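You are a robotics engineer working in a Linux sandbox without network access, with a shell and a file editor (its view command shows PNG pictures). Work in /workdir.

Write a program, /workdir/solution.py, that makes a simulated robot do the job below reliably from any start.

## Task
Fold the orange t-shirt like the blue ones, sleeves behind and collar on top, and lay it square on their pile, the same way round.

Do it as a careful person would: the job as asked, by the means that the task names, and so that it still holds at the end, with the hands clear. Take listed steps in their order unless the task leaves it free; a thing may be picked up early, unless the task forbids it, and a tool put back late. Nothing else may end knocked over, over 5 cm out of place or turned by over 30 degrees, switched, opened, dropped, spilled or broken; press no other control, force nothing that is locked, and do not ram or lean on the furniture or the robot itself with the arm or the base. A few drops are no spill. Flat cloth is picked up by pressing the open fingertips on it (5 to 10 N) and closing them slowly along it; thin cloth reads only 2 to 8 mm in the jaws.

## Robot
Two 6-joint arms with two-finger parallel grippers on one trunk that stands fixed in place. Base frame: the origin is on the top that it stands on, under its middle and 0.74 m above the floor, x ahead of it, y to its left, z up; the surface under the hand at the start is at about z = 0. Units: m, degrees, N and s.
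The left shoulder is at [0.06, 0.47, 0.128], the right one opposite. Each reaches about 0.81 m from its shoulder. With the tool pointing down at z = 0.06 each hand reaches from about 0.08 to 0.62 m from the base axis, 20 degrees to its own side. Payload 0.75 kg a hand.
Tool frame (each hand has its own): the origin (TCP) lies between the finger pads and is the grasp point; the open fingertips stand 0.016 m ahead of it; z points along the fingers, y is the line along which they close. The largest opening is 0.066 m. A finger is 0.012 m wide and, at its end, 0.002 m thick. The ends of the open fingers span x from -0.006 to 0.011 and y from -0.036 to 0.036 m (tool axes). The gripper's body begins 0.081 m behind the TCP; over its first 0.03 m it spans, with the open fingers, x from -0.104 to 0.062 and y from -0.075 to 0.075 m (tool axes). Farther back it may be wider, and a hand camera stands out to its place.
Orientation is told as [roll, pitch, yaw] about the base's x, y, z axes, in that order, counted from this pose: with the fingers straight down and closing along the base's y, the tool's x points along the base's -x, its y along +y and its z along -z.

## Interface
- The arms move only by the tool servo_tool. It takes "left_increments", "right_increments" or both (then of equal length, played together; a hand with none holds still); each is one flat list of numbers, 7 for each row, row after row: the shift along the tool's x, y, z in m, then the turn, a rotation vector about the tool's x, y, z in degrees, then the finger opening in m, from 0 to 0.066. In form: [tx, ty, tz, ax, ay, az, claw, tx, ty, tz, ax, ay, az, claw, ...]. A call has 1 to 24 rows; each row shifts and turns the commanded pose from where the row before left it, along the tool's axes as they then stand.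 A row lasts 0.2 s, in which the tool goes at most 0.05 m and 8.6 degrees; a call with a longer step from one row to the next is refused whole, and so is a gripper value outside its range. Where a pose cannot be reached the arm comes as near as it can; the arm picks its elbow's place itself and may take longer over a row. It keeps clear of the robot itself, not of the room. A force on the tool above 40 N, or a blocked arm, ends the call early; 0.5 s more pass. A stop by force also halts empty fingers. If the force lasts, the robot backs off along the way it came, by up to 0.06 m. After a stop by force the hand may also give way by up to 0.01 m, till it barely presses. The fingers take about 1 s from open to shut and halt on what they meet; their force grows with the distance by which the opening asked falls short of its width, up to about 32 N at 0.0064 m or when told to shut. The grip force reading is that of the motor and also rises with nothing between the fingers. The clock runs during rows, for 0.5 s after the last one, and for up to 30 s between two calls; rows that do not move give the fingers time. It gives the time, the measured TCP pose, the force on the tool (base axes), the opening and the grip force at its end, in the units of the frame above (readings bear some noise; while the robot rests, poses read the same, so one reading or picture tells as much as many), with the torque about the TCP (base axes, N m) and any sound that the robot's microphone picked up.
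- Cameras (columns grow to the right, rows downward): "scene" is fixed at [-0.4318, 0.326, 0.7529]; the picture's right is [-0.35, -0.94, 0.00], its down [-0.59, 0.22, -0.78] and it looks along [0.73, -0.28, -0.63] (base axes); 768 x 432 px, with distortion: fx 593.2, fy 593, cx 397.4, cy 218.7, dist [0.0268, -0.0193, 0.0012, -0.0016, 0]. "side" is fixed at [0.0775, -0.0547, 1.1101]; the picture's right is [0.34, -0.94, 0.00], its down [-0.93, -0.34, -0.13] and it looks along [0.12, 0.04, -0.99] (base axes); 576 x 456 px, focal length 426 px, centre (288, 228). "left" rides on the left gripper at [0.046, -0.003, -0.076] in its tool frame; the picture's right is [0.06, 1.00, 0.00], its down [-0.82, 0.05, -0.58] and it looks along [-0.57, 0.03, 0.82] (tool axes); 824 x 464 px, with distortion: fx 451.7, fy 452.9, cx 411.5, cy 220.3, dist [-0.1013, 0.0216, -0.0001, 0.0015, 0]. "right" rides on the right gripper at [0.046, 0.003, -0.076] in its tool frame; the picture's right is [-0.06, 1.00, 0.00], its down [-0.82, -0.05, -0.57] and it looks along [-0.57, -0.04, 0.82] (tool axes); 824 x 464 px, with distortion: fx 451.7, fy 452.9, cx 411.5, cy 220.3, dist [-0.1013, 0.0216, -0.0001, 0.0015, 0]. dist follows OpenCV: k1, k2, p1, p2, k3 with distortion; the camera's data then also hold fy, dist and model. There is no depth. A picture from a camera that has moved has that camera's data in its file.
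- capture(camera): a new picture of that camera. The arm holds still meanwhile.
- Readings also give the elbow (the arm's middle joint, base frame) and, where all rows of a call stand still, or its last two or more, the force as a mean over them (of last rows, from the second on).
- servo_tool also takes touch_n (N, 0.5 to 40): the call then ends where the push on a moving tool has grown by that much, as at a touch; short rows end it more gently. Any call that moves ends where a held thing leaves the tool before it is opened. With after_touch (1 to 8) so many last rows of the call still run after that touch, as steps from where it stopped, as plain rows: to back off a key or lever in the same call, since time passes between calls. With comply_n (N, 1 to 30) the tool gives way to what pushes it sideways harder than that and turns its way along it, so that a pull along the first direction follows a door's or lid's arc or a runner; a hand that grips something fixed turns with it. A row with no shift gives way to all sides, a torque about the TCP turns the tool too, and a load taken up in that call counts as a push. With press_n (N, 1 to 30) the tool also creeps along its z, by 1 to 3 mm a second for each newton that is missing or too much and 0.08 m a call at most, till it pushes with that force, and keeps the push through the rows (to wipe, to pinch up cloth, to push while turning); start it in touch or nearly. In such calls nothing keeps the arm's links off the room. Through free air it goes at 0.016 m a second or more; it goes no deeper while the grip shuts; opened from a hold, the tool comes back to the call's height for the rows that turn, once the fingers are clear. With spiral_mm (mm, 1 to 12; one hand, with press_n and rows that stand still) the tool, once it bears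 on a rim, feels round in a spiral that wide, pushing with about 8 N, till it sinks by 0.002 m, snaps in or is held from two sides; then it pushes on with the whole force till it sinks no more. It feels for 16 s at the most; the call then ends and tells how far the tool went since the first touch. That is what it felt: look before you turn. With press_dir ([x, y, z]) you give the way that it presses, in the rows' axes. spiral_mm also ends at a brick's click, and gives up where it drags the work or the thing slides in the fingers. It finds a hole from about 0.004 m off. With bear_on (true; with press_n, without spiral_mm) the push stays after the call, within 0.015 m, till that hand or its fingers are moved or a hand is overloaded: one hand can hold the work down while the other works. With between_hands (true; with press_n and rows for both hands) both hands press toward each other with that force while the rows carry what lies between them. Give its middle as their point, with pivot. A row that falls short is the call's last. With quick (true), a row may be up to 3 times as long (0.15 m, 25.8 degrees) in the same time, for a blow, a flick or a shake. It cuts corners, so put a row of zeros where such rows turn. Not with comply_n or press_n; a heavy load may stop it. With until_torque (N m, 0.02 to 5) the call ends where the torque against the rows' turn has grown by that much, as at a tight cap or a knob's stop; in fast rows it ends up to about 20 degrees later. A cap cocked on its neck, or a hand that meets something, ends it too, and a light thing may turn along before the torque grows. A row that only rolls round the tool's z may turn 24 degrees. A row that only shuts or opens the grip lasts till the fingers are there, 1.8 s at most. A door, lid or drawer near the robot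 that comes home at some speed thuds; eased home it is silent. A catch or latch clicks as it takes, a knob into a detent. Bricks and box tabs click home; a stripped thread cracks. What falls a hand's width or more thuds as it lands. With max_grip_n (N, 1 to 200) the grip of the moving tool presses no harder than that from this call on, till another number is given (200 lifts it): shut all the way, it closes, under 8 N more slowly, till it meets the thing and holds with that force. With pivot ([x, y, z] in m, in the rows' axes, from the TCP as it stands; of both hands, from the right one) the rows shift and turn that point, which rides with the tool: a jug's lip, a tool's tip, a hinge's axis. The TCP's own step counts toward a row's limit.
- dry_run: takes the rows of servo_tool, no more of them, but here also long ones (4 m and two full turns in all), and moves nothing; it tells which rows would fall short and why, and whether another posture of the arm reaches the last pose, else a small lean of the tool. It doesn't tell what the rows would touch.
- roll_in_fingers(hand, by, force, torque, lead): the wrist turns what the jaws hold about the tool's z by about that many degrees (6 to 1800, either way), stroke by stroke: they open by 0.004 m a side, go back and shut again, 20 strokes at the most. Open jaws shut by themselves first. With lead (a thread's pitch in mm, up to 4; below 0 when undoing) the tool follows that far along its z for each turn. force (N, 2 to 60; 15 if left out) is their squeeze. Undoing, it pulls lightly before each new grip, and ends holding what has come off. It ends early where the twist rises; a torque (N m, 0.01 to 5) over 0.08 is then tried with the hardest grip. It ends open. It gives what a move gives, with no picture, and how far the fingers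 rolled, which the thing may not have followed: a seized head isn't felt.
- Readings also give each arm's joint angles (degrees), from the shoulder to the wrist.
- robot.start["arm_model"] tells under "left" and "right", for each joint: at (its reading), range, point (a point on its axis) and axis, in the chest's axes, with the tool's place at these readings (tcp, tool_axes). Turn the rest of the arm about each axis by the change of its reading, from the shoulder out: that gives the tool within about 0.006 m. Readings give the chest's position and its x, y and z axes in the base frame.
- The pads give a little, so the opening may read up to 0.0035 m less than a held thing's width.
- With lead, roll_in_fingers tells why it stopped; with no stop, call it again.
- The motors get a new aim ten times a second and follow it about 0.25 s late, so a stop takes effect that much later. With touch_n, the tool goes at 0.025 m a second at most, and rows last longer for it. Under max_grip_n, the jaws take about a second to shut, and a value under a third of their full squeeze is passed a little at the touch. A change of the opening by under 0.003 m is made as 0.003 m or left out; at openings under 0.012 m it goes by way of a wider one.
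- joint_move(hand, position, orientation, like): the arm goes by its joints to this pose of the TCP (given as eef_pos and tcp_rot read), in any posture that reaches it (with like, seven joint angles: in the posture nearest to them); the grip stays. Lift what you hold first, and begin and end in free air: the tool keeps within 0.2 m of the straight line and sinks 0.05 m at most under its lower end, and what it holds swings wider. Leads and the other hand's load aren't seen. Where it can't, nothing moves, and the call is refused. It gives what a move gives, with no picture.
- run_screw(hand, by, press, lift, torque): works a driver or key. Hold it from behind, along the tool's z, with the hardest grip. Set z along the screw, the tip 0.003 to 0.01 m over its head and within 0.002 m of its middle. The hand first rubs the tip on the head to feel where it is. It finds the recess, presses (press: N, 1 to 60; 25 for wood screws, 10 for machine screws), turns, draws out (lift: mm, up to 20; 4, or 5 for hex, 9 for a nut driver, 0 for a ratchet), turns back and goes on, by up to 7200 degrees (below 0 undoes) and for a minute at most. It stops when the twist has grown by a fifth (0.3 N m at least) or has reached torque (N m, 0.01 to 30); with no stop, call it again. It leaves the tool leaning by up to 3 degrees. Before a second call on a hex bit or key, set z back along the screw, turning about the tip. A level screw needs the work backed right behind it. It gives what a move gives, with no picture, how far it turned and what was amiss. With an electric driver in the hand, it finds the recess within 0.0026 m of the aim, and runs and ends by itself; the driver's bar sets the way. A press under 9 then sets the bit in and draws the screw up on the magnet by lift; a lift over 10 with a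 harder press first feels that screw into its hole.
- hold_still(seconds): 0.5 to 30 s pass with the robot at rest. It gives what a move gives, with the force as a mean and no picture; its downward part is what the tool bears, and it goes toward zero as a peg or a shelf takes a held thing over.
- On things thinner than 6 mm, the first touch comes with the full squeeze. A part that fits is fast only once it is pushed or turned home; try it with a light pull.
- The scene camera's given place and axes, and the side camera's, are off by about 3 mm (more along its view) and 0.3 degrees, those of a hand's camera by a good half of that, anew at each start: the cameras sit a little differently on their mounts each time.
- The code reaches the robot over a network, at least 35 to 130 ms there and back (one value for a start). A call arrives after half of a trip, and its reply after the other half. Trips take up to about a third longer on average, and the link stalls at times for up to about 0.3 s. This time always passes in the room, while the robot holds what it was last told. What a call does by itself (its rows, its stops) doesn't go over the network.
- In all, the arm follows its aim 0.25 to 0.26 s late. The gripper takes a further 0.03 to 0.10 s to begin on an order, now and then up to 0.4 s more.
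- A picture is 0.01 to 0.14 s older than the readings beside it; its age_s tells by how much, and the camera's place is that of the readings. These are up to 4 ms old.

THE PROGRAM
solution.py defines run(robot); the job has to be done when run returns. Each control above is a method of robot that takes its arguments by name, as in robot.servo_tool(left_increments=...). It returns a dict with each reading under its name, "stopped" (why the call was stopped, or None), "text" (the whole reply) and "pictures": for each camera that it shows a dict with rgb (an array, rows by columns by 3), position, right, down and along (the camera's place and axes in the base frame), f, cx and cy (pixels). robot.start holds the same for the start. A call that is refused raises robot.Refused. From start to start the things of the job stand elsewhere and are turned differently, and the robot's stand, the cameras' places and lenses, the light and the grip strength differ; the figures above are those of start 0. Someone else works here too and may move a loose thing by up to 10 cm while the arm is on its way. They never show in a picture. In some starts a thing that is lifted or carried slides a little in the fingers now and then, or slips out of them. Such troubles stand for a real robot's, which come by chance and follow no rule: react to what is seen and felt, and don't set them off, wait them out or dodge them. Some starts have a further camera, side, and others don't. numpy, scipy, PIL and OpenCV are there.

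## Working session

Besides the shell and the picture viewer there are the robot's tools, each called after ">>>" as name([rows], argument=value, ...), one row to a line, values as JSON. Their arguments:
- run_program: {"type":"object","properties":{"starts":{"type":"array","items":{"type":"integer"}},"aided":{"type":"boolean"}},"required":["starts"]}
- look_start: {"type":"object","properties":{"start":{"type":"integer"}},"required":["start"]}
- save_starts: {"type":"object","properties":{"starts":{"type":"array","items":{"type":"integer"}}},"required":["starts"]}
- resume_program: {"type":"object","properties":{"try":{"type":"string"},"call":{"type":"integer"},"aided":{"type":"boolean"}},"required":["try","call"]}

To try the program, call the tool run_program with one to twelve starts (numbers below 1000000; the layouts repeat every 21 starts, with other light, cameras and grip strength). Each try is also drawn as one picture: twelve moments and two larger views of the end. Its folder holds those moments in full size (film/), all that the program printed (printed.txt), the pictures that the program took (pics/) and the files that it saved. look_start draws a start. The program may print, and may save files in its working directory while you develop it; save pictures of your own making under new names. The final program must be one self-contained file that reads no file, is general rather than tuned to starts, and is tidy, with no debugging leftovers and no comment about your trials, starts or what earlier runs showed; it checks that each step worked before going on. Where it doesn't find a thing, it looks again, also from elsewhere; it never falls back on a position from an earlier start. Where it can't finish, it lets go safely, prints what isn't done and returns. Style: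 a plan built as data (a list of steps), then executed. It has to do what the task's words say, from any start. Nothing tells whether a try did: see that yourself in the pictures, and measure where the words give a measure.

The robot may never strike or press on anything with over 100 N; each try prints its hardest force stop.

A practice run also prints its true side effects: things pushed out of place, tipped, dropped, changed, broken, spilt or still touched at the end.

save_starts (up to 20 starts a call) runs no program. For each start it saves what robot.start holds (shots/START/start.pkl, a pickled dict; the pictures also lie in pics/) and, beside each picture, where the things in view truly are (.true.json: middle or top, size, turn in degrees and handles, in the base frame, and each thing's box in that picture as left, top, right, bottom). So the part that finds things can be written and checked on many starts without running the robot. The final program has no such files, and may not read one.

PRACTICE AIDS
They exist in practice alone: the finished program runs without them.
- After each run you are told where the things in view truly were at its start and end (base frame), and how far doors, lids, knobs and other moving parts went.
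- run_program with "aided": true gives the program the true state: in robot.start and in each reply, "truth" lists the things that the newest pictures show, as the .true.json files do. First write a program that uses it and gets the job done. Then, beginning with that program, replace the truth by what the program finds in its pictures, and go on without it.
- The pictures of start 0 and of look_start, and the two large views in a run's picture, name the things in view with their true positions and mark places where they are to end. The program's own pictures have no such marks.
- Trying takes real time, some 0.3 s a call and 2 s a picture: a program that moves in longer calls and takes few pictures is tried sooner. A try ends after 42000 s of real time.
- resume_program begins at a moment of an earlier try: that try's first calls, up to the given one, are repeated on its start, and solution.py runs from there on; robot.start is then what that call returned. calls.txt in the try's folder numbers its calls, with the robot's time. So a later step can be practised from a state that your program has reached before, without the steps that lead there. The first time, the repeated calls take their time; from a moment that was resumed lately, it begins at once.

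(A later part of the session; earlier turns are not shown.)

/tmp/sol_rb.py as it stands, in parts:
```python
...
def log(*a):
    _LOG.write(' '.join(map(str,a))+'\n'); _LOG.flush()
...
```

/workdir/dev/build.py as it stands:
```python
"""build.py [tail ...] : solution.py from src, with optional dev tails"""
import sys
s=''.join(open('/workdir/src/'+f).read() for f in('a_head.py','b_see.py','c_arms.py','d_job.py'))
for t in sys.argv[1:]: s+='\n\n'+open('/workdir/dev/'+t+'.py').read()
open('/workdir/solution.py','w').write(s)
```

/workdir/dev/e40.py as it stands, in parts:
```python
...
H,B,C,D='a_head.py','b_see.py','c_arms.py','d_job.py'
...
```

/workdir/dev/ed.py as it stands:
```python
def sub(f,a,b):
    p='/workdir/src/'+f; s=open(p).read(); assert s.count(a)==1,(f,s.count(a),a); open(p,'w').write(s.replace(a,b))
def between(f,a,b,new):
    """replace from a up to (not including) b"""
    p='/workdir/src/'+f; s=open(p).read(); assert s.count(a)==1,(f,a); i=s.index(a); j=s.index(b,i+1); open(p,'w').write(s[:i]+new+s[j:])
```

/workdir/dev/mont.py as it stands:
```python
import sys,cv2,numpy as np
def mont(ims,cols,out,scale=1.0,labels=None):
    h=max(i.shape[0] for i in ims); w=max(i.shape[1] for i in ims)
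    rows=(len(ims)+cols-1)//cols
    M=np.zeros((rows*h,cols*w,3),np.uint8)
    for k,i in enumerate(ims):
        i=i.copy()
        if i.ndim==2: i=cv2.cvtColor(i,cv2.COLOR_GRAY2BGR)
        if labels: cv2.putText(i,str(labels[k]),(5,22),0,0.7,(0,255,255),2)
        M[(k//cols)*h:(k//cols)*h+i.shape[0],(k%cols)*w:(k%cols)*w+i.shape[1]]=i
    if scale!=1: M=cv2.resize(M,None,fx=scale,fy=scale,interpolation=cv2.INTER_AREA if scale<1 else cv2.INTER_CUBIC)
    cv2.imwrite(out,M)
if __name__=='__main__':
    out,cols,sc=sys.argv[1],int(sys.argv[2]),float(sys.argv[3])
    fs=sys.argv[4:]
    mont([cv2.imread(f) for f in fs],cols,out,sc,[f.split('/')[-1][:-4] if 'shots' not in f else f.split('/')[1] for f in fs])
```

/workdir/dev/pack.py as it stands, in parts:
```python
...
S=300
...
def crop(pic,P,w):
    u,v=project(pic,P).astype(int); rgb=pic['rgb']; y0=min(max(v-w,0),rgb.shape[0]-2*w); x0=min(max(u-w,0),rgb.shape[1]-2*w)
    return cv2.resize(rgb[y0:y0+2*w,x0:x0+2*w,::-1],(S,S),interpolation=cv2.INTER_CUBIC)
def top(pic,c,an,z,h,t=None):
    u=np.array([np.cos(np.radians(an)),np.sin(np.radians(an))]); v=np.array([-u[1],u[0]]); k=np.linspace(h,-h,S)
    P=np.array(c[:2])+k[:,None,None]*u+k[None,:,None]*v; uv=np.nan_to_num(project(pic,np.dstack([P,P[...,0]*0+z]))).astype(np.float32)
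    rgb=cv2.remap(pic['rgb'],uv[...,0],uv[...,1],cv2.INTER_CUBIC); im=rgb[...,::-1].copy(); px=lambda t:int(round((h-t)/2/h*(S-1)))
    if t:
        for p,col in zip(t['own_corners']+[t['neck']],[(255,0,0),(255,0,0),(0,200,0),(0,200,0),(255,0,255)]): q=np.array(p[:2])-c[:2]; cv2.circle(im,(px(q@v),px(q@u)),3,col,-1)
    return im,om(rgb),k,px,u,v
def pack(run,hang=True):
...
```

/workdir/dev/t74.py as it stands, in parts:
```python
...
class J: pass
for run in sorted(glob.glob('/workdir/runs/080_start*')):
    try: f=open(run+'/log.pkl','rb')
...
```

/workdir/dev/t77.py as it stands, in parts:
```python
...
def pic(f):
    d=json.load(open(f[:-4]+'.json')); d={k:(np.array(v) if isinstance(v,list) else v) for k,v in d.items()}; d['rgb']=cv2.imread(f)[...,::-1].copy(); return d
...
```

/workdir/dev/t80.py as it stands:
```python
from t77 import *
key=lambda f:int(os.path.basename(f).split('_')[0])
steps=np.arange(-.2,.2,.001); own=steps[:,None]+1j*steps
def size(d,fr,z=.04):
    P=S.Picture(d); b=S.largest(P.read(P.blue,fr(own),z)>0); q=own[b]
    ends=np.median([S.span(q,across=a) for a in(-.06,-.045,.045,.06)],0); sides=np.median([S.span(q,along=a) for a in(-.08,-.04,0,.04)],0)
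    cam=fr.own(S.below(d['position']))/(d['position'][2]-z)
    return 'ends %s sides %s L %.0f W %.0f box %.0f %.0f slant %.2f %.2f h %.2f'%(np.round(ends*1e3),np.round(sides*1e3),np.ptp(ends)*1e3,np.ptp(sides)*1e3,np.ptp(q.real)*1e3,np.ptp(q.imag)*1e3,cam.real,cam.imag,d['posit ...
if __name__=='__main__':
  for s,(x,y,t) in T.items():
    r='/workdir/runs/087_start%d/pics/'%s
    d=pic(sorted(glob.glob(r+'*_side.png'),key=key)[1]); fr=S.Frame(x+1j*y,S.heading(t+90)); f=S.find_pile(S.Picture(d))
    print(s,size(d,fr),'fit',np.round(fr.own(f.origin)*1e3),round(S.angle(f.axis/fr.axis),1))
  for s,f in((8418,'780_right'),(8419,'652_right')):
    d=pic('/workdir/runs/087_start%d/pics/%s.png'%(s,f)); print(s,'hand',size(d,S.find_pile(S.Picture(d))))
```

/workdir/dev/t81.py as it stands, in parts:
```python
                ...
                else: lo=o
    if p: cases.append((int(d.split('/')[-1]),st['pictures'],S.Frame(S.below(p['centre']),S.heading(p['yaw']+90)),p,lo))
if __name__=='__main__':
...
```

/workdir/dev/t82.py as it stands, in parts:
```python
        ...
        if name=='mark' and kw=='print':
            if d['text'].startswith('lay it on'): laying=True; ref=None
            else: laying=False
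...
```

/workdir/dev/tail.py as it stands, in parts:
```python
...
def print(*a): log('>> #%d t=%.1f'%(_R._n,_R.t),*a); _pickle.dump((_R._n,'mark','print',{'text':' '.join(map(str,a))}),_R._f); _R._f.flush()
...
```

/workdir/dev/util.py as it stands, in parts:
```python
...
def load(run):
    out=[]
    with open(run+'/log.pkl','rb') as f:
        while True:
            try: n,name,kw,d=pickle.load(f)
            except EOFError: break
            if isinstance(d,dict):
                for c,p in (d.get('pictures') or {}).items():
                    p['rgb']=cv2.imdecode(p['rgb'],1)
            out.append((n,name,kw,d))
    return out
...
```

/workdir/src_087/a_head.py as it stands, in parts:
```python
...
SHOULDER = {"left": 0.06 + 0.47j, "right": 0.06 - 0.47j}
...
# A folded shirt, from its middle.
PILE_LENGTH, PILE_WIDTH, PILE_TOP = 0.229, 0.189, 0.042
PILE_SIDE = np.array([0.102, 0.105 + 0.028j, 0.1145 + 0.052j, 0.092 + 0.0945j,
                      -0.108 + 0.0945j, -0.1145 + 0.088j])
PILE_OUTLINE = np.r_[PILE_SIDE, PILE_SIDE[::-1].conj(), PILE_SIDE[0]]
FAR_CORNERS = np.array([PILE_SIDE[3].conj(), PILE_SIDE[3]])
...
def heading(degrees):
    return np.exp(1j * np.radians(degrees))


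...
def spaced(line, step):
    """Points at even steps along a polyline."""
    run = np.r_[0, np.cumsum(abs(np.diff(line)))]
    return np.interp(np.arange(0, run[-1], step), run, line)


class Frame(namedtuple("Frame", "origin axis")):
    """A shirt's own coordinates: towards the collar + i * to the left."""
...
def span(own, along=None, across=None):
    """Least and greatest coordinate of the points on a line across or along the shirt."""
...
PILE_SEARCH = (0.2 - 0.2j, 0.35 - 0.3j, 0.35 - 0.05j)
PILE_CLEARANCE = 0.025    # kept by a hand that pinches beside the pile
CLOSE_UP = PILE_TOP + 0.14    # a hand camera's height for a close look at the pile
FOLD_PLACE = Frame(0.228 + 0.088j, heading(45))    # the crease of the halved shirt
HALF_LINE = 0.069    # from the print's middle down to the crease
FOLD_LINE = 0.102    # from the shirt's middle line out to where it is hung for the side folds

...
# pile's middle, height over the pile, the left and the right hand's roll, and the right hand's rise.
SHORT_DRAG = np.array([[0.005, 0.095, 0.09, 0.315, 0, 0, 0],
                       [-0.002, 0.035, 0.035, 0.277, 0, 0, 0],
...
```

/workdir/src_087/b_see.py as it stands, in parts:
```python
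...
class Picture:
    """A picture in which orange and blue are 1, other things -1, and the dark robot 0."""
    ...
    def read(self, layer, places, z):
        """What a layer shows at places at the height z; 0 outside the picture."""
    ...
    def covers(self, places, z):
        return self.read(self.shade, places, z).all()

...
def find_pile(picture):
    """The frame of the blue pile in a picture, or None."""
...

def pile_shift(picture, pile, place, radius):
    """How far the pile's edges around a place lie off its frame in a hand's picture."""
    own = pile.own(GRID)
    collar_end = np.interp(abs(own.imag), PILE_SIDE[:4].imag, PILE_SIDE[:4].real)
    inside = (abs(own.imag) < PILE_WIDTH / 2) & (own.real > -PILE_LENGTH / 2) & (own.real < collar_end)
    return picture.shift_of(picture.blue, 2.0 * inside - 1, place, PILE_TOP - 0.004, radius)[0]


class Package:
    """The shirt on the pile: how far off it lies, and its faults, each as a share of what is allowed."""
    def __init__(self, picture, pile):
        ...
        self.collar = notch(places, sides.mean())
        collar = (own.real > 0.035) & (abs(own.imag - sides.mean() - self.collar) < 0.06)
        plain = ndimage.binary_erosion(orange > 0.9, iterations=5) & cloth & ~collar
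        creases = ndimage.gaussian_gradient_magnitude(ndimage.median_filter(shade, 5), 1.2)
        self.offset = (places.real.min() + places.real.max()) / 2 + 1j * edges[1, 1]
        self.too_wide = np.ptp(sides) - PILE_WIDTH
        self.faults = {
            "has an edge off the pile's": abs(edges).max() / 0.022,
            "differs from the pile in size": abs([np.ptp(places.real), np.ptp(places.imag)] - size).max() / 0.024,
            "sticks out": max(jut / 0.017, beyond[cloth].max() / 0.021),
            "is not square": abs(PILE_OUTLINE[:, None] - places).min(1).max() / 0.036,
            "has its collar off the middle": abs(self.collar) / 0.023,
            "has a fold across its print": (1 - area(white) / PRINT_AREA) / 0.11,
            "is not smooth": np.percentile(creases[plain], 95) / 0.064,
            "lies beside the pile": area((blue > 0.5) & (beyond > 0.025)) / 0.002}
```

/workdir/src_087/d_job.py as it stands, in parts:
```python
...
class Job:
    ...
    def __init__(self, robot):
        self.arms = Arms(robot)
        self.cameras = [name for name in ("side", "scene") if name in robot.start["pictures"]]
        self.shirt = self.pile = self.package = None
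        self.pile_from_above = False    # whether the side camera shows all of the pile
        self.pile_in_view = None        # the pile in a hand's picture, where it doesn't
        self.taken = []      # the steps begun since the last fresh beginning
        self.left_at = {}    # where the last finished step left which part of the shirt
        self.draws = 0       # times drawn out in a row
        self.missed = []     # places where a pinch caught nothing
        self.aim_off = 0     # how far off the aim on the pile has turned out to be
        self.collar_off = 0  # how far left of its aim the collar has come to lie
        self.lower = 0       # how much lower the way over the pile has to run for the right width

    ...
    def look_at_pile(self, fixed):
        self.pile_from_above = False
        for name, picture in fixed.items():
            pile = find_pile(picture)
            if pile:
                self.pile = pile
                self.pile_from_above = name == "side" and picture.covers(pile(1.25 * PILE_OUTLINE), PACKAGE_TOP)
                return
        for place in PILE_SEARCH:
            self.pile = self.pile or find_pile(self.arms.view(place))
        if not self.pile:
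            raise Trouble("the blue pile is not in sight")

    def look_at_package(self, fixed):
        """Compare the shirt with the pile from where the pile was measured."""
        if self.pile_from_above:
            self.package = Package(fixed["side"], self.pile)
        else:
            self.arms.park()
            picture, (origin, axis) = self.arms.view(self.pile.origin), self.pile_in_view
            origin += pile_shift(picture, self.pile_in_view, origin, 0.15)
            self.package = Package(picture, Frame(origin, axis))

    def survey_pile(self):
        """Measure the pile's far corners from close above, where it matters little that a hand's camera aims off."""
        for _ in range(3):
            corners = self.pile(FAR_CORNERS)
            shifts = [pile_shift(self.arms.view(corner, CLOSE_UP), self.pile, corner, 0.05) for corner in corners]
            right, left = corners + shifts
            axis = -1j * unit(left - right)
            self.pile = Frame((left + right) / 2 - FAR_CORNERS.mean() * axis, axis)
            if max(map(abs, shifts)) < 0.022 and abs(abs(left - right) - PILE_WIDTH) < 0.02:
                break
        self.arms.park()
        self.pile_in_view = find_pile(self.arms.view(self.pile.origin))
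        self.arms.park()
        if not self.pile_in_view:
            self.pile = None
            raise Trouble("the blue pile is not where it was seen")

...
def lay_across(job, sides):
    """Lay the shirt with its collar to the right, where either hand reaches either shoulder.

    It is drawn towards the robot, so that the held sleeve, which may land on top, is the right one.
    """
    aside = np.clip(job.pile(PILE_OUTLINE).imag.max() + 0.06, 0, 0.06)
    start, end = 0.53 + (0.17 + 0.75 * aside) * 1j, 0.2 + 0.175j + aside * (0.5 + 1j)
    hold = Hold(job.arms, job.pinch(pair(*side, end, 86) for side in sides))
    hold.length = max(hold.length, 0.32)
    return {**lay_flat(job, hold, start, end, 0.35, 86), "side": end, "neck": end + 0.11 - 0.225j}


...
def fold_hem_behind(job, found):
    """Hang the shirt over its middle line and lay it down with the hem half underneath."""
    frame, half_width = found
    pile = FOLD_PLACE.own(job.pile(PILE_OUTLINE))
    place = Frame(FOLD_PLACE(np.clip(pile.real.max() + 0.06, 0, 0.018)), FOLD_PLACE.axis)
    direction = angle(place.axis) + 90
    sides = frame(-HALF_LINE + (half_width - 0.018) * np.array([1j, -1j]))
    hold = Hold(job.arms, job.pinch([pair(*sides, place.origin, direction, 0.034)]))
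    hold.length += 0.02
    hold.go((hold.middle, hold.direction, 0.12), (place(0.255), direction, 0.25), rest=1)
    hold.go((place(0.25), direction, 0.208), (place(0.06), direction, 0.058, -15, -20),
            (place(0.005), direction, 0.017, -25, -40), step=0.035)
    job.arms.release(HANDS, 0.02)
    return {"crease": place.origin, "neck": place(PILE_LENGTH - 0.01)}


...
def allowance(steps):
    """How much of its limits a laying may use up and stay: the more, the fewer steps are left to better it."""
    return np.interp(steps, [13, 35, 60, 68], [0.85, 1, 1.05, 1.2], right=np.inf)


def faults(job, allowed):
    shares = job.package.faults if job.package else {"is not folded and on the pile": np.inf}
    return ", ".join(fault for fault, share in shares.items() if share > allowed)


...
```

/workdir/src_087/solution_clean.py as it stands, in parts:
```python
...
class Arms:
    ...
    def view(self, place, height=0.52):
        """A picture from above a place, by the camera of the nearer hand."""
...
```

View /workdir/view/a.png

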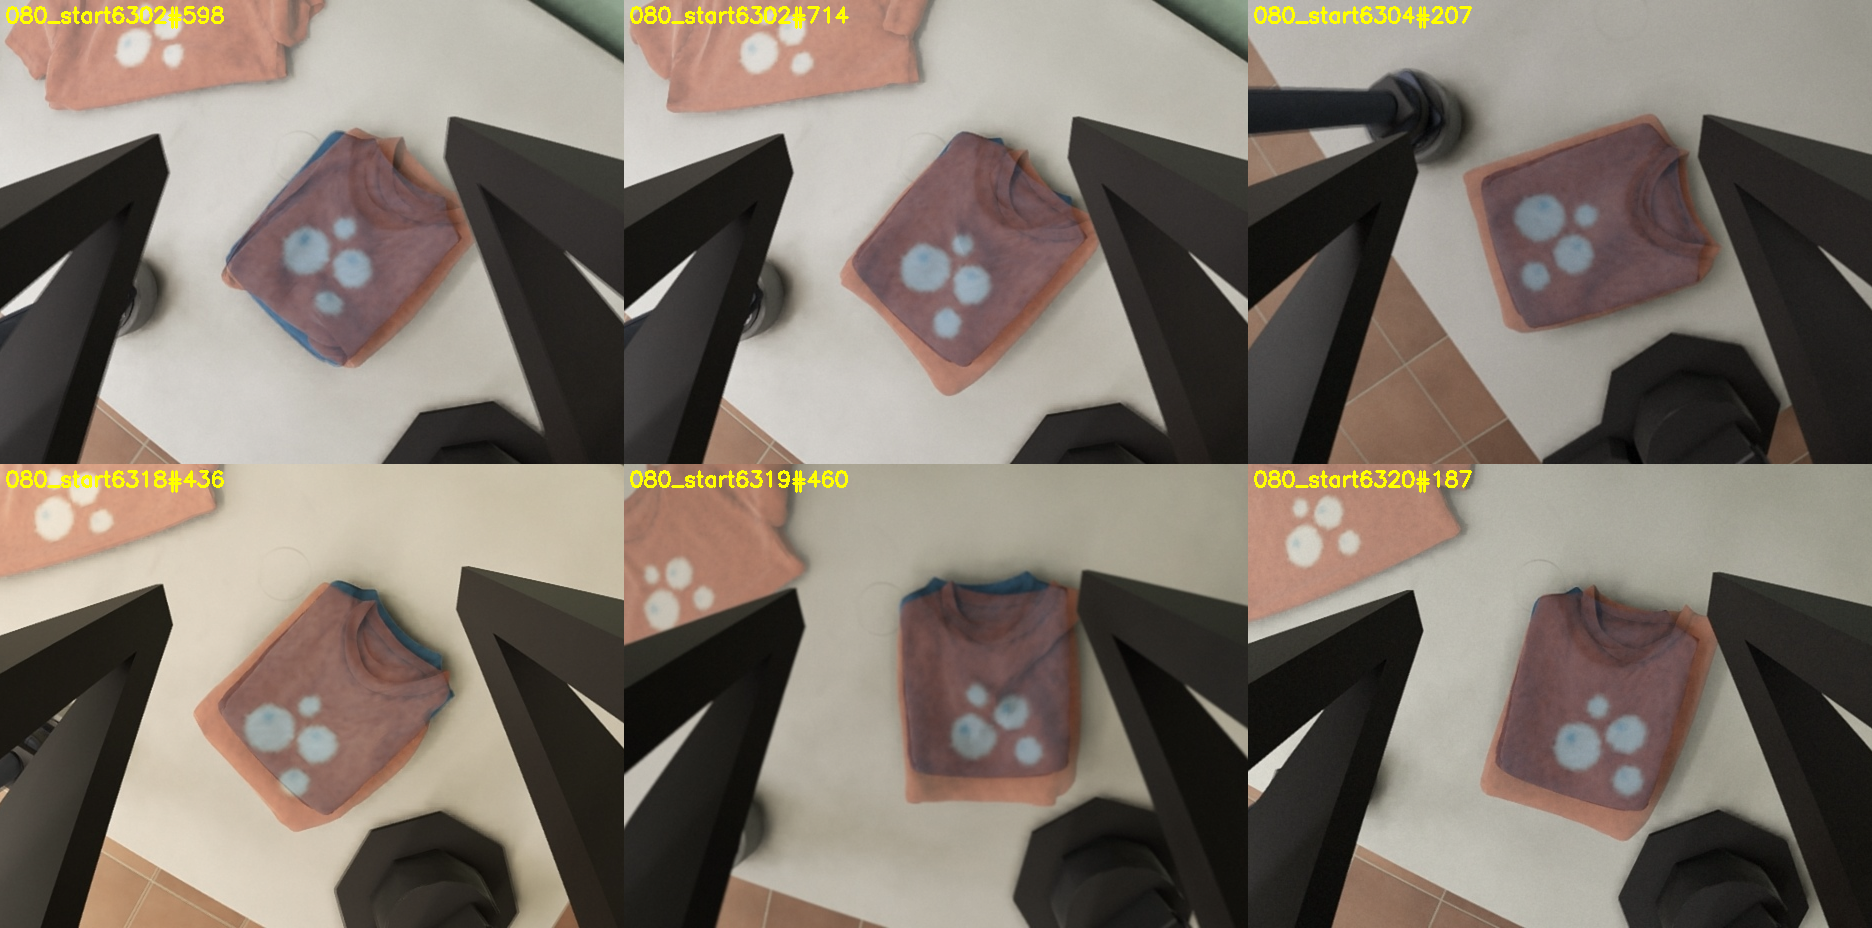

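```bash
cd /workdir/dev; cat > t85.py <<'EOF'
from t81 import *
from t77 import pic
import re
Tr={n%21:T for n,_,T,_,_ in cases}
out=[]
for r in sorted(glob.glob('/workdir/runs/07[2-9]_start*')+glob.glob('/workdir/runs/080_start*')):
    if not os.path.exists(r+'/log.pkl'): continue
    n0=int(r.split('start')[-1].split('_')[0]); last=None; laying=False; k=0; half=None
    for n,name,kw,d in load(r):
        if name=='capture' and 'side' in d['pictures']: last=d['pictures']['side']
        if name=='mark' and kw=='print':
            laying=d['text'].startswith('lay it on')
            if laying: half=last
        if name=='mark' and kw=='look' and laying and last and 'package' in d['left_at']:
            out.append((r.split('/')[-1].replace('_start',':'),k,half,last,tuple(Tr[n0%21]))); k+=1; laying=False
key=lambda f:int(os.path.basename(f).split('_')[0])
for r in sorted(glob.glob('/workdir/runs/087_start*')):
    n0=int(r.split('start')[-1]); T=Tr[n0%21]; k=0; prev=None; on=False
    for f in sorted(glob.glob(r+'/pics/*_side.png'),key=key):
        d=pic(f); P=S.Picture(d); now=(P.read(P.orange,T(.5*S.spaced(S.PILE_OUTLINE,.01)),.05)>.5).mean()>.5
        if now and not on: out.append(('087:%d'%n0,k,prev,d,tuple(T))); k+=1
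        on=now; prev=d
pickle.dump(out,open('/tmp/lay.pkl','wb')); print(len(out))
EOF
time python3 t85.py; cat > t86.py <<'EOF'
from util import *
sys.path.insert(0,'/workdir'); import solution as S
out=pickle.load(open('/tmp/lay.pkl','rb')); R=[]
for l,k,h,d,T in out:
    T=S.Frame(*T); P=S.Picture(d)
    if not P.covers(T(1.2*S.PILE_OUTLINE),.054): continue
    K=S.Package(P,T)
    if K.offset is None: continue
    q=K.places; ends=np.median([S.span(q,across=a) for a in(-.06,-.045,.045,.06)],0); sides=np.median([S.span(q,along=a) for a in(-.08,-.04,0,.04)],0)
    (_,_),wh,_=cv2.minAreaRect(np.c_[q.real,q.imag].astype(np.float32))
    row=np.r_[k,np.r_[ends,sides,np.ptp(ends),np.ptp(sides),np.ptp(q.real),np.ptp(q.imag),max(wh),min(wh),K.collar]*1e3,abs(T.origin-S.SHOULDER['left'])*100]; R.append(row)
    print(l,np.round(row).astype(int))
R=np.array(R); print('k ends sides L W boxL boxW rectL rectW collar reach')
for m in (R[:,0]==0,R[:,0]>0): print(m.sum(),np.round(np.percentile(R[m],[20,50,80],axis=0)))
EOF
python3 t86.py
```

```text
80
072:2100 [   0 -107  125 -113  108  232  221  250  232  239  224   18   72]
072:2101 [   0 -124  106  -97  109  230  206  246  208  246  208   20   70]
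072:2101 [   1 -122  118 -100  110  240  210  250  218  246  219   -6   70]
072:2101 [   2 -122  118 -111   93  240  204  258  216  250  208   22   70]
072:2102 [   0 -114  114 -101  107  228  208  244  216  243  211  -40   67]
072:2104 [   0 -109  114 -106   98  223  204  236  210  236  210   22   69]
072:2105 [   0 -106   99 -101   93  205  194  212  216  218  203    0   76]
072:2105 [   1 -103  114  -97   87  217  184  246  198  227  198  -20   76]
072:2108 [   0 -152   86 -102  100  238  202  246  212  246  207    0   70]
072:2111 [   0 -106  108 -112   82  214  194  244  206  244  206  -50   72]
072:2112 [   0 -101  117 -110  106  218  216  236  232  230  226   40   70]
072:2112 [   1 -138  110 -118  100  248  218  270  226  270  222   -6   70]
072:2112 [   2 -106  120 -118   87  226  205  242  224  242  214   32   70]
072:2118 [   0 -110  111  -99   91  221  190  238  198  235  197  -16   74]
073:4205 [   0 -120  103  -95   91  223  186  236  198  234  199   -4   76]
073:4206 [   0 -121  103  -93   85  224  178  240  186  242  182  -12   65]
073:4207 [   0 -131   86 -115   69  217  184  238  202  245  193   -8   63]
073:4207 [   1 -111   99 -109   69  210  178  228  192  231  188  -12   63]
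073:4207 [   2 -146   74 -118   87  220  205  230  230  252  204    4   63]
073:4209 [   0 -124   93 -100   86  217  186  250  194  247  192  -26   68]
073:4209 [   1 -114  123  -94   89  237  183  250  188  246  188   -8   68]
073:4209 [   2 -130  112  -87   91  242  178  264  182  264  182  -20   68]
073:4210 [   0 -134  109  -93   90  243  183  256  194  252  187    2   70]
073:4210 [   1 -116  112 -101   94  228  195  260  214  247  203   28   70]
073:4210 [   2 -114  109 -106   88  223  194  244  210  238  208   30   70]
073:4211 [   0 -125   89 -103   91  214  194  236  214  234  198  -28   72]
073:4213 [   0 -114  112 -109   84  226  193  244  198  243  197   10   69]
073:4214 [   0 -108  105  -94   97  213  191  238  202  231  205   16   68]
073:4214 [   1 -129   99  -73  103  228  176  236  184  236  184  -12   68]
073:4215 [   0 -113  121  -79   89  234  168  274  176  273  176  -18   71]
073:4215 [   1 -108  112 -100   95  220  195  238  208  231  209   28   71]
073:4215 [   2 -101  113 -101   98  214  199  230  208  226  208   10   71]
073:4215 [   3 -115  106  -90   89  221  179  248  192  242  191  -24   71]
073:4215 [   4 -123  104  -86   97  227  183  244  192  244  192  -44   71]
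073:4216 [   0 -120  109  -87   98  229  185  240  196  240  191  -18   69]
073:4217 [   0 -122  106  -74  108  228  182  240  188  237  189  -38   68]
079:4215 [   0 -112  109  -97   86  221  183  230  194  228  194    0   71]
080:6301 [   0 -118  114  -87  109  232  196  244  214  244  214   -2   70]
080:6301 [   1 -114  117  -89   92  231  181  240  184  240  184   -6   70]
080:6302 [   0 -103  111 -100   83  214  183  234  190  228  190  -18   67]
080:6302 [   1 -122  100 -100   89  222  189  244  192  244  192  -22   67]
080:6305 [  0 -99 101 -92 101 200 193 212 202 212 202   4  76]
080:6305 [   1 -111  104  -94   98  215  192  228  198  226  198    2   76]
080:6305 [   2 -108  107  -98  100  215  198  226  208  220  210    6   76]
080:6307 [   0 -136   79  -93   92  215  185  254  198  231  195  -38   63]
080:6308 [   0 -131   89  -81   96  220  177  240  184  242  181  -24   70]
080:6312 [   0 -114  107 -100  107  221  207  240  212  240  212   16   70]
080:6312 [   1 -106  118  -80   99  224  179  238  194  232  191  -12   70]
080:6312 [  2 -98 121 -86  98 219 184 232 198 226 193   4  70]
080:6317 [   0 -113  102  -87   95  215  182  232  198  230  189  -28   68]
080:6317 [   1 -113  114 -102   96  227  198  232  204  232  204  -16   68]
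080:6318 [   0 -120   96  -95  101  216  196  222  202  221  203   -8   74]
080:6321 [   0 -117  105  -98   96  222  194  244  200  236  202    0   72]
087:8412 [   0 -108  119  -76  114  227  190  240  198  240  198  -14   70]
087:8412 [   1 -121   90  -87   88  211  175  222  190  217  187   -2   70]
087:8413 [   0 -116  115  -99   87  231  186  240  196  242  194    2   69]
087:8414 [   0 -126  103  -91   83  229  174  234  186  234  186   -6   68]
087:8414 [   1 -109  119  -90   94  228  184  236  192  236  192    4   68]
087:8414 [   2 -124  106  -99   97  230  196  240  206  240  204   -6   68]
087:8414 [   3 -115  109  -88   83  224  171  252  178  254  176  -22   68]
087:8414 [   4 -116  107 -102   87  223  189  242  194  231  197   16   68]
087:8415 [   0 -122  104  -96   88  226  184  232  196  232  196   -2   71]
087:8416 [   0 -125  106  -93   88  231  181  240  192  242  188  -12   69]
087:8417 [   0 -103  108  -89   93  211  182  222  186  220  184  -18   68]
087:8420 [   0 -114  103  -87   99  217  186  232  206  233  202  -14   73]
087:8420 [   1 -115  120  -87  104  235  191  254  202  255  201    2   73]
087:8420 [   2 -115  110 -101   96  225  197  238  202  229  206   -4   73]
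087:8421 [   0 -104  116  -91  101  220  192  246  210  239  205   32   72]
087:8421 [   1 -111  114  -96   96  225  192  244  206  231  201   10   72]
k ends sides L W boxL boxW rectL rectW collar reach
38 [[   0. -125.  100. -102.   86.  215.  182.  233.  193.  231.  189.  -22.   68.]
 [   0. -115.  106.  -95.   94.  222.  188.  240.  198.  238.  198.   -7.   70.]
 [   0. -107.  114.  -88.  104.  230.  196.  245.  211.  244.  207.    8.   72.]]
31 [[   1. -122.  104. -102.   88.  219.  179.  232.  192.  229.  188.  -16.   68.]
 [   1. -115.  112.  -98.   94.  225.  191.  242.  198.  238.  198.   -4.   70.]
 [   2. -108.  118.  -87.   98.  231.  198.  250.  210.  247.  208.   10.   71.]]
real	0m9.700s
user	0m8.808s
sys	0m0.922s
```

```bash
cd /workdir/dev; cat > e61.py <<'EOF'
from ed import *
sub('a_head.py','''PILE_LENGTH, PILE_WIDTH, PILE_TOP = 0.229, 0.189, 0.042
PILE_SIDE = np.array([0.102, 0.105 + 0.028j, 0.1145 + 0.052j, 0.092 + 0.0945j,
                      -0.108 + 0.0945j, -0.1145 + 0.088j])
''','''PILE_LENGTH, PILE_WIDTH, PILE_TOP = 0.224, 0.181, 0.042
PILE_SIDE = np.array([0.096, 0.099 + 0.028j, 0.109 + 0.05j, 0.087 + 0.09j, -0.108 + 0.09j, -0.114 + 0.084j])
''')
sub('a_head.py','PILE_CLEARANCE = 0.025 ','PILE_CLEARANCE = 0.028 ')
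sub('a_head.py','HALF_LINE = 0.069 ','HALF_LINE = 0.065 ')
sub('a_head.py','FOLD_LINE = 0.102 ','FOLD_LINE = 0.097 ')
between('a_head.py','SHORT_DRAG = np.array','\n\n\n','''SHORT_DRAG = np.array([[0.005, 0.095, 0.09, 0.311, 0, 0, 0],
                       [-0.002, 0.035, 0.035, 0.273, 0, 0, 0],
                       [-0.009, -0.03, -0.03, 0.252, 0, 0, 0],
                       [-0.012, -0.03, -0.085, 0.208, 0, 0, 0],
                       [-0.01, -0.03, -0.108, 0.134, 0, 0, 0.013],
                       [-0.008, -0.03, -0.083, 0.109, 0, 0, 0.017],
                       [-0.006, 0, -0.02, 0.087, -15, 0, 0.017],
                       [-0.003, 0.043, 0.04, 0.049, -35, -5, 0.008],
                       [0.002, 0.072, 0.08, 0.022, -45, -10, 0]])
LONG_DRAG = np.array([[0.006, 0.1, 0.085, 0.301, 0, 0, 0],
                      [0.001, 0.04, 0.04, 0.258, 0, 0, 0],
                      [-0.004, -0.035, -0.035, 0.233, 0, 0, 0],
                      [-0.002, -0.095, -0.108, 0.178, 0, 0, 0],
                      [0, -0.1, -0.14, 0.131, 0, 0, 0],
                      [0.002, -0.082, -0.103, 0.131, 0, 0, 0],
                      [0.002, -0.026, -0.035, 0.114, 0, 0, 0],
                      [0.003, 0.038, 0.04, 0.064, -35, -5, 0],
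                      [0.004, 0.066, 0.075, 0.022, -45, -10, 0]])''')
sub('b_see.py','- size).max() / 0.024,','- size).max() / 0.025,')
sub('b_see.py','beyond[cloth].max() / 0.021','beyond[cloth].max() / 0.023')
sub('b_see.py','.min(1).max() / 0.036','.min(1).max() / 0.035')
sub('b_see.py','(beyond > 0.025)) / 0.002','(beyond > 0.029)) / 0.002')
sub('d_job.py','''            picture, (origin, axis) = self.arms.view(self.pile.origin), self.pile_in_view
            origin += pile_shift(picture, self.pile_in_view, origin, 0.15)
            self.package = Package(picture, Frame(origin, axis))
''','''            self.package = Package(self.arms.view(self.pile.origin), self.pile_in_view)
''')
sub('d_job.py','self.pile, corner, 0.05) for','self.pile, corner) for')
sub('b_see.py','def pile_shift(picture, pile, place, radius):','def pile_shift(picture, pile, place):')
sub('b_see.py','place, PILE_TOP - 0.004, radius)[0]','place, PILE_TOP - 0.004)[0]')
sub('d_job.py','pile(1.25 * PILE_OUTLINE)','pile(1.3 * PILE_OUTLINE)')
sub('d_job.py','.imag.max() + 0.06, 0, 0.06)','.imag.max() + 0.064, 0, 0.06)')
sub('d_job.py','pile.real.max() + 0.06, 0, 0.018','pile.real.max() + 0.064, 0, 0.018')
sub('d_job.py','[13, 35, 60, 68]','[20, 45, 60, 68]')
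EOF
python3 e61.py; cd ..; python3 dev/build.py; grep -n "shift_of\|radius" src/*.py; cd dev; sed -i 's/for sl,sw in((1,1),.*/for sl,sw in((1,1),):/' t81.py; python3 t81.py; cat > t87.py <<'EOF'
from util import *
import importlib.util
sys.path.insert(0,'/workdir'); import solution as S
sp=importlib.util.spec_from_file_location('old','/workdir/src_087/solution_clean.py'); O=importlib.util.module_from_spec(sp); sp.loader.exec_module(O)
from t80 import size
out=pickle.load(open('/tmp/lay.pkl','rb')); R=[]
for l,k,h,d,T in out:
    P=S.Picture(d)
    if l<'073' or not P.covers(S.Frame(*T)(1.25*S.PILE_OUTLINE),.054): continue
    K=[M.Package(P,M.Frame(*T)) for M in(O,S)]
    if K[0].offset is not None: R.append([list(k.faults.values()) for k in K])
R=np.array(R); print(len(R),[k.split()[-1] for k in K[0].faults]); print((R>.85).mean(0)); print((R.max(2)<=.85).mean(0),(R.max(2)<=1).mean(0))
for l,a,b in pickle.load(open('/tmp/pairs.pkl','rb')):
    f=S.find_pile(S.Picture(a)); K=S.Package(S.Picture(b),f); print(l,size(a,f)[:38],K.offset is not None and np.round(K.offset*1e3),np.round(list(K.faults.values()),2))
EOF
python3 t87.py
```

```text
src/b_see.py:93:    def shift_of(self, layer, reference, place, z, radius=0.05):
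src/b_see.py:95:        reach, play = round(1.4 * radius / CELL), 15
src/b_see.py:101:        seen = self.read(layer, patch(reach), z) * np.exp(-abs(patch(reach) - place) ** 2 / radius ** 2)
src/b_see.py:218:    return picture.shift_of(picture.blue, 2.0 * inside - 1, place, PILE_TOP - 0.004)[0]
src/c_arms.py:310:            shift, agreement = picture.shift_of(picture.orange, shirt.seen, aims[hand], 0.005)
59 {(0.189, 0.229, 0.021)}
side 1 1 47 47 mean [-0.833  2.265 -0.066] sd [2.74  2.898 0.547] max [6.791 9.186 1.284]
scene 1 1 43 43 mean [-4.272  3.434  0.434] sd [6.96  5.648 1.196] max [20.112 13.298  2.906]
55 ["pile's", 'size', 'out', 'square', 'middle', 'print', 'smooth', 'pile']
[[0.218 0.273 0.345 0.127 0.273 0.109 0.182 0.   ]
 [0.182 0.418 0.455 0.109 0.273 0.109 0.182 0.   ]]
[0.345 0.236] [0.491 0.4  ]
072_start2119#181 ends [-110.  102.] sides [-87.  89.] L (-15+5j) [ 0.68  0.4   0.87  0.62  0.09 -1.06  0.58  0.  ]
072_start2120#248 ends [-111.   99.] sides [-85.  89.] L (-5+8j) [ 0.57  1.16  0.85  0.29  0.09 -0.53  0.52  0.  ]
073_start4210#189 ends [-111.  103.] sides [-86.  90.] L (-17+3j) [ 1.36  1.2   1.39  0.67  0.   -1.45  0.5   0.  ]
073_start4210#563 ends [-111.  103.] sides [-87.  89.] L (-5+5j) [ 0.57  1.68  1.47  0.63  1.04 -1.18  0.55  0.  ]
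073_start4210#841 ends [-111.  103.] sides [-87.  89.] L (-4-2j) [ 0.8   1.16  1.18  0.71  1.22 -1.87  0.46  0.  ]
080_start6302#598 ends [-110.   99.] sides [-83.  90.] L (3-4j) [ 0.41  0.4   0.71  0.54  0.35 -0.11  0.76  0.  ]
080_start6302#714 ends [-110.  100.] sides [-83.  90.] L (-15-0j) [ 0.73  0.88  1.13  0.38  0.78 -0.67  0.53  0.  ]
080_start6304#207 ends [-112.  100.] sides [-87.  89.] L (-6+8j) [ 0.41  0.64  0.61  0.31  0.35 -0.98  0.48  0.  ]
080_start6312#235 ends [-111.  102.] sides [-87.  89.] L (-5+12j) [ 0.66  1.32  0.94  0.32  0.87 -0.01  0.55  0.  ]
080_start6312#365 ends [-112.  101.] sides [-87.  89.] L (2+5j) [ 0.3   0.8   1.06  0.32  0.7  -0.41  0.68  0.  ]
080_start6312#799 ends [-112.  101.] sides [-87.  89.] L (3+2j) [ 0.23  0.72  1.    0.6   2.   -0.66  0.62  0.  ]
080_start6318#436 ends [-112.   98.] sides [-86.  88.] L (-22+4j) [ 1.09  0.52  1.22  0.54  0.43 -1.13  0.41  0.  ]
080_start6319#460 ends [-108.  102.] sides [-84.  89.] L (-21+3j) [1.27 0.4  1.13 0.71 0.96 0.8  0.89 0.  ]
080_start6319#564 ends [-108.  102.] sides [-85.  89.] L (-8+2j) [ 0.41  0.36  0.71  0.77  0.17 -0.77  1.09  0.  ]
080_start6319#703 ends [-109.  101.] sides [-84.  90.] L (3+4j) [ 0.23  0.56  0.88  0.86  0.26 -0.36  1.4   0.  ]
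080_start6320#187 ends [-112.   99.] sides [-86.  90.] L (-16+1j) [ 1.09  1.12  1.3   0.34  0.35 -0.87  0.53  0.  ]
8418 ends [-110.   98.] sides [-86.  88.] L (-10+4j) [ 0.68  0.68  0.59  0.51  0.09 -0.87  0.54  0.  ]
8419 ends [-110.  102.] sides [-88.  89.] L (-8+3j) [ 0.55  0.8   0.78  0.37  0.   -0.99  0.7   0.  ]
```

```bash
cd /workdir; cat dev/short.py dev/noside.py; for s in 8416 8413; do echo $s; grep -n capture runs/087_start$s/calls.txt | cut -d: -f2 | awk '{printf "%s(%s) ",$1,$2}'; echo; ls runs/087_start$s/pics | grep side.png | tr '\n' ' '; done
```

```text
class _Cut(BaseException): pass
def _cut(r,job):
    if _time.time()-_T0>4.0*3600 and not (job.package and max(job.package.faults.values())<=1): raise _Cut
_after(Job,'look',_cut)
_run2=run
def run(robot):
    try: _run2(robot)
    except _Cut: print('Not done: cut off')
NOSIDE=(6302,6312,6318)
if START_NO in NOSIDE:
    _after(Job,'__init__',lambda r,job,robot:setattr(job,'cameras',['scene']))
    _l=Job.look_at_shirt
    def _ls(job,*a): _R.capture(camera='side'); _l(job,*a)
    Job.look_at_shirt=_ls
8416
4(3.1) 5(3.3) 9(8.7) 20(33.0) 21(33.1) 26(38.7) 27(38.9) 40(62.1) 41(62.2) 46(67.2) 47(67.3) 59(91.8) 60(91.9) 65(97.1) 66(97.2) 77(121.0) 78(121.2) 83(126.5) 84(126.6) 95(149.4) 96(149.5) 101(154.5) 102(154.6) 115(180.5) 116(180.6) 118(185.0) 
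000_side.png 004_side.png 024_side.png 048_side.png 071_side.png 092_side.png 114_side.png 137_side.png 8413
4(3.5) 5(3.7) 9(9.2) 21(30.7) 22(30.9) 27(36.4) 28(36.6) 38(53.1) 39(53.2) 44(58.6) 45(58.8) 57(82.1) 58(82.3) 63(87.4) 64(87.6) 77(112.3) 78(112.4) 83(117.8) 84(118.0) 96(142.8) 97(143.0) 102(148.5) 103(148.7) 114(173.1) 115(173.3) 120(178.8) 121(179.0) 131(203.2) 132(203.4) 
000_side.png 004_side.png 025_side.png 045_side.png 068_side.png 092_side.png 114_side.png 135_side.png 154_side.png 
```

```bash
cd /workdir; sed -i 's/^NOSIDE=.*/NOSIDE=(8416,)/' dev/noside.py; echo "MOST_STEPS=2" > dev/two.py; python3 dev/build.py tail noside two
```

```text
(no output)
```

>>> resume_program(try="087_start8416", call=76)

```text
start 8416: the program ran to its end; ended at 238 s after 79 calls; force stops 0; side effects: none; picture: runs/088_start8416/film.png
truly, at the start (base frame, m): orange t-shirt middle [0.173, 0.164, 0.028], its own corners (two of the hem, then the upper outer ends) [[0.125, 0.145, 0.002], [0.159, 0.196, 0.002], [0.127, 0.225, 0.01], [0.171, 0.095, 0.001]], the middle of its top edge [0.235, 0.169, 0.015], 20% lying open; shallow washing basket middle [0.48, 0.65, 0.03], turned -90.0 degrees; folded blue t-shirt middle [0.151, -0.214, 0.031], turned -59.0 degrees; folded blue t-shirt middle [0.147, -0.216, 0.01], turned -62.0 degrees
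truly, at the end (base frame, m): orange t-shirt middle [0.132, -0.228, 0.054], its own corners (two of the hem, then the upper outer ends) [[0.192, -0.163, 0.044], [0.197, -0.189, 0.047], [0.143, -0.166, 0.043], [0.179, -0.248, 0.051]], the middle of its top edge [0.246, -0.186, 0.044], 27% lying open; shallow washing basket middle [0.48, 0.65, 0.03], turned -90.0 degrees
```

>>> resume_program(try="087_start8413", call=95)

```text
start 8413: the program crashed; ended at 145 s after 3 calls; force stops 0; side effects: none; picture: runs/089_start8413/film.png
truly, at the start (base frame, m): orange t-shirt middle [0.134, 0.122, 0.028], its own corners (two of the hem, then the upper outer ends) [[0.088, 0.099, 0.002], [0.118, 0.153, 0.002], [0.083, 0.179, 0.01], [0.137, 0.053, 0.001]], the middle of its top edge [0.196, 0.132, 0.015], 20% lying open; shallow washing basket middle [0.43, 0.65, 0.03], turned -90.0 degrees; folded blue t-shirt middle [0.179, -0.214, 0.031], turned -117.0 degrees; folded blue t-shirt middle [0.177, -0.205, 0.01], turned -120.0 degrees
truly, at the end (base frame, m): orange t-shirt middle [0.345, 0.173, 0.004], its own corners (two of the hem, then the upper outer ends) [[0.133, 0.338, 0.012], [0.121, 0.055, 0.003], [0.425, 0.025, 0.001], [0.468, 0.401, 0.006]], the middle of its top edge [0.533, 0.154, 0.002], 91% lying open; shallow washing basket middle [0.43, 0.65, 0.03], turned -90.0 degrees; folded blue t-shirt middle [0.179, -0.214, 0.031], turned -117.0 degrees
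Traceback (most recent call last):
  File "<string>", line 67, in run
  File "solution.py", line 1310, in run
    job.look()
    ~~~~~~~~^^
  File "<string>", line 38, in new
  File "solution.py", line 854, in look
    self.look_at_shirt(fixed, 0.005)
    ~~~~~~~~~~~~~~~~~~^^^^^^^^^^^^^^
  File "solution.py", line 863, in look_at_shirt
    known = filled(seen, maps["scene"])
                         ~~~~^^^^^^^^^
KeyError: 'scene'
```

```bash
cd /workdir; grep -E '>>|FAULTS|pile|surveyed|!!' runs/088_start8416/log.txt | cut -c1-200; cd dev; python3 - <<'EOF'
from ed import *
sub('d_job.py','''[name for name in ("side", "scene") if name in robot.start["pictures"]]''','''("side", "scene") if "side" in robot.start["pictures"] else ("scene",)''')
EOF
cd ..; python3 dev/build.py; cd dev; cat > t88.py <<'EOF'
from t77 import *
L=load('/workdir/runs/088_start8416'); last={}; ims=[]
for n,name,kw,d in L:
    if name=='capture': last.update(d['pictures'])
    if name=='mark' and kw=='look':
        if 'package' in d['left_at']:
            x,y,t=T[8416]; im,m,k,px,u,v=pack.top(last['side'],(x,y),t+90,.052,.16); cv2.rectangle(im,(px(.0905),px(.112)),(px(-.0905),px(-.112)),(0,255,255),1); ims+= [im,pack.crop(last['scene'],[x,y,.05],90),pack.crop(last['right'],[x,y,.05],170)]
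            K=S.Package(S.Picture(last['side']),S.Frame(x+1j*y,S.heading(t+90))); q=K.places; print(np.ptp(q.real),np.ptp(q.imag),K.too_wide,K.offset,K.collar,np.round(list(K.faults.values()),2))
        else: ims.append(pack.top(last['side'],(.33,.17),0,.005,.3)[0])
mont(ims,5,'../view/a.png',1,['']*len(ims))
EOF
python3 t88.py
```

```text
    pile (0.161-0.199j) 31.8 False 
>> #12 t=133.1 fold the hem behind
    pile (0.161-0.199j) 31.6 False 
>> #38 t=168.2 lay it on the pile with the sleeves behind
    surveyed (0.153-0.224j) 29.6 None
    FAULTS (-17-7j) pile's 0.77 size 0.88 out 1.22 square 0.43 middle 0.96 print -0.68 smooth 0.55 pile 0.00
    pile (0.153-0.224j) 29.6 False 
>> #79 t=237.8 Not done: the shirt sticks out.
0.2360000000000002 0.18200000000000016 -0.0019999999999998352 (-0.011999999999999844-0.008499999999999758j) -0.013999999999999999 [0.68 0.48 0.78 0.38 0.61 0.04 0.67 0.  ]
```

View /workdir/view/a.png

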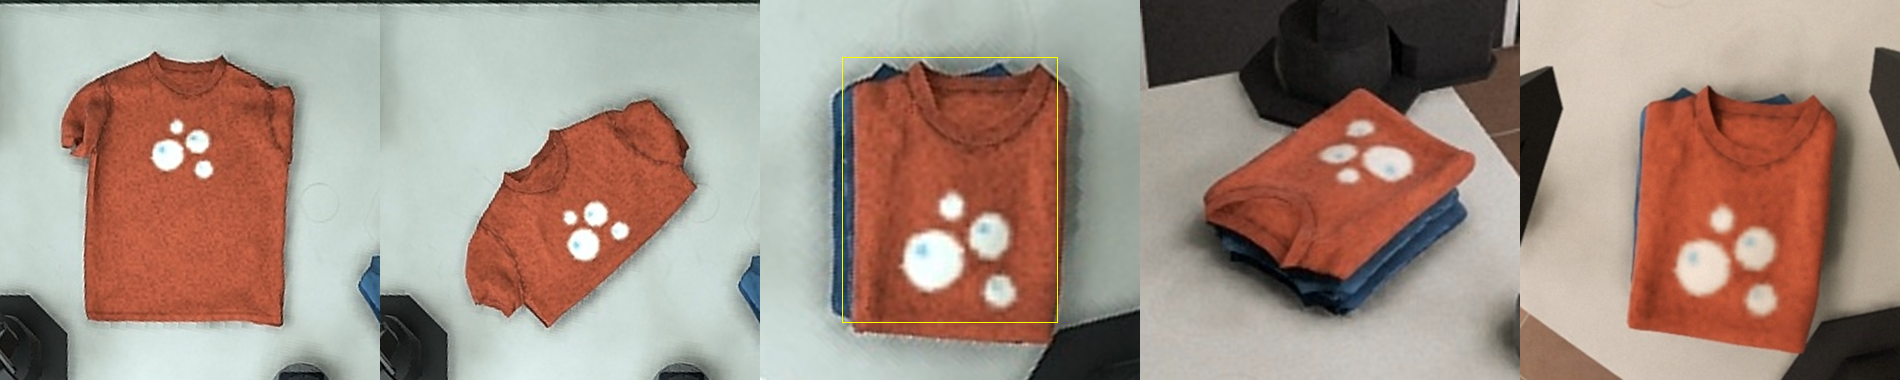

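```bash
cd /workdir/dev; cat > t89.py <<'EOF'
from t77 import *
from t80 import size
from t81 import cases
Tr={n%21:T for n,_,T,_,_ in cases}
ims=[];labs=[];D=[]
def meas(K):
    q=K.places; return np.array([q.real.min(),q.real.max(),q.imag.min(),q.imag.max()])*1e3
for r in sorted(glob.glob('/workdir/runs/07[2-3]_start*')+glob.glob('/workdir/runs/08[08]_start*')):
    if not os.path.exists(r+'/log.pkl') or 'surveyed' not in open(r+'/log.txt').read(): continue
    last=ref=side=None; laying=False; T0=Tr[int(r.split('start')[-1])%21]
    for n,name,kw,d in load(r):
        if name=='capture' and 'side' in d['pictures']: side=d['pictures']['side']
        if name=='capture' and 'right' in d['pictures']:
            last=d['pictures']['right']
            if laying and ref is None and last['position'][2]>.48: ref=last
        if name=='mark' and kw=='print':
            laying=d['text'].startswith('lay it on')
            if laying: ref=None; s0=side
        if name=='mark' and kw=='look' and laying and ref is not None and 'package' in d['left_at'] and last is not ref:
            laying=False
            if side is None or not S.Picture(side).covers(T0(1.15*S.PILE_OUTLINE),.054): continue
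            fh=S.find_pile(S.Picture(ref)); fs=S.find_pile(S.Picture(s0)); A=S.Package(S.Picture(last),fh); B=S.Package(S.Picture(side),fs)
            if A.offset is None or B.offset is None: continue
            print(r[-13:],'hand',meas(A),'side',meas(B),'diff',meas(A)-meas(B)); D.append(meas(A)-meas(B))
            if '8416' in r:
                ims=[cv2.addWeighted(ref['rgb'],.5,last['rgb'],.5,0)[:,:,::-1].copy()]; print(size(ref,fh)); print(size(s0,fs))
print(np.mean(D,0)); cv2.imwrite('../view/a.png',cv2.resize(ims[0],None,fx=1.5,fy=1.5))
EOF
python3 t89.py
```

```text
072_start2119 hand [-132.  102.  -90.   98.] side [-122.  106. -100.   96.] diff [-10.  -4.  10.   2.]
073_start4210 hand [-144.  110.  -94.  100.] side [-136.  120.  -98.   96.] diff [ -8. -10.   4.   4.]
073_start4210 hand [-138.  128. -108.  108.] side [-132.  130. -112.  104.] diff [-6. -2.  4.  4.]
073_start4210 hand [-130.  122. -110.  100.] side [-122.  122. -114.   96.] diff [-8.  0.  4.  4.]
080_start6302 hand [-114.  120.  -98.   88.] side [-106.  128. -104.   86.] diff [-8. -8.  6.  2.]
080_start6302 hand [-138.  108.  -98.   90.] side [-130.  110. -104.   90.] diff [-8. -2.  6.  0.]
080_start6312 hand [-128.  118. -106.  108.] side [-120.  122. -110.  108.] diff [-8. -4.  4.  0.]
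080_start6312 hand [-120.  124.  -86.  108.] side [-110.  130.  -88.  108.] diff [-10.  -6.   2.   0.]
080_start6312 hand [-118.  124.  -92.  106.] side [-106.  128.  -94.  106.] diff [-12.  -4.   2.   0.]
080_start6318 hand [-140.   96.  -98.   96.] side [-122.  102. -106.   96.] diff [-18.  -6.   8.   0.]
088_start8416 hand [-138.  106.  -94.   90.] side [-128.  106.  -98.   86.] diff [-10.   0.   4.   4.]
ends [-106.  102.] sides [-84.  90.] L 208 W 174 box 214 177 slant 0.08 0.06 h 0.52
ends [-112.  105.] sides [-87.  96.] L 218 W 183 box 224 187 slant -0.04 0.29 h 1.48
[-9.636 -4.182  4.909  1.818]
```

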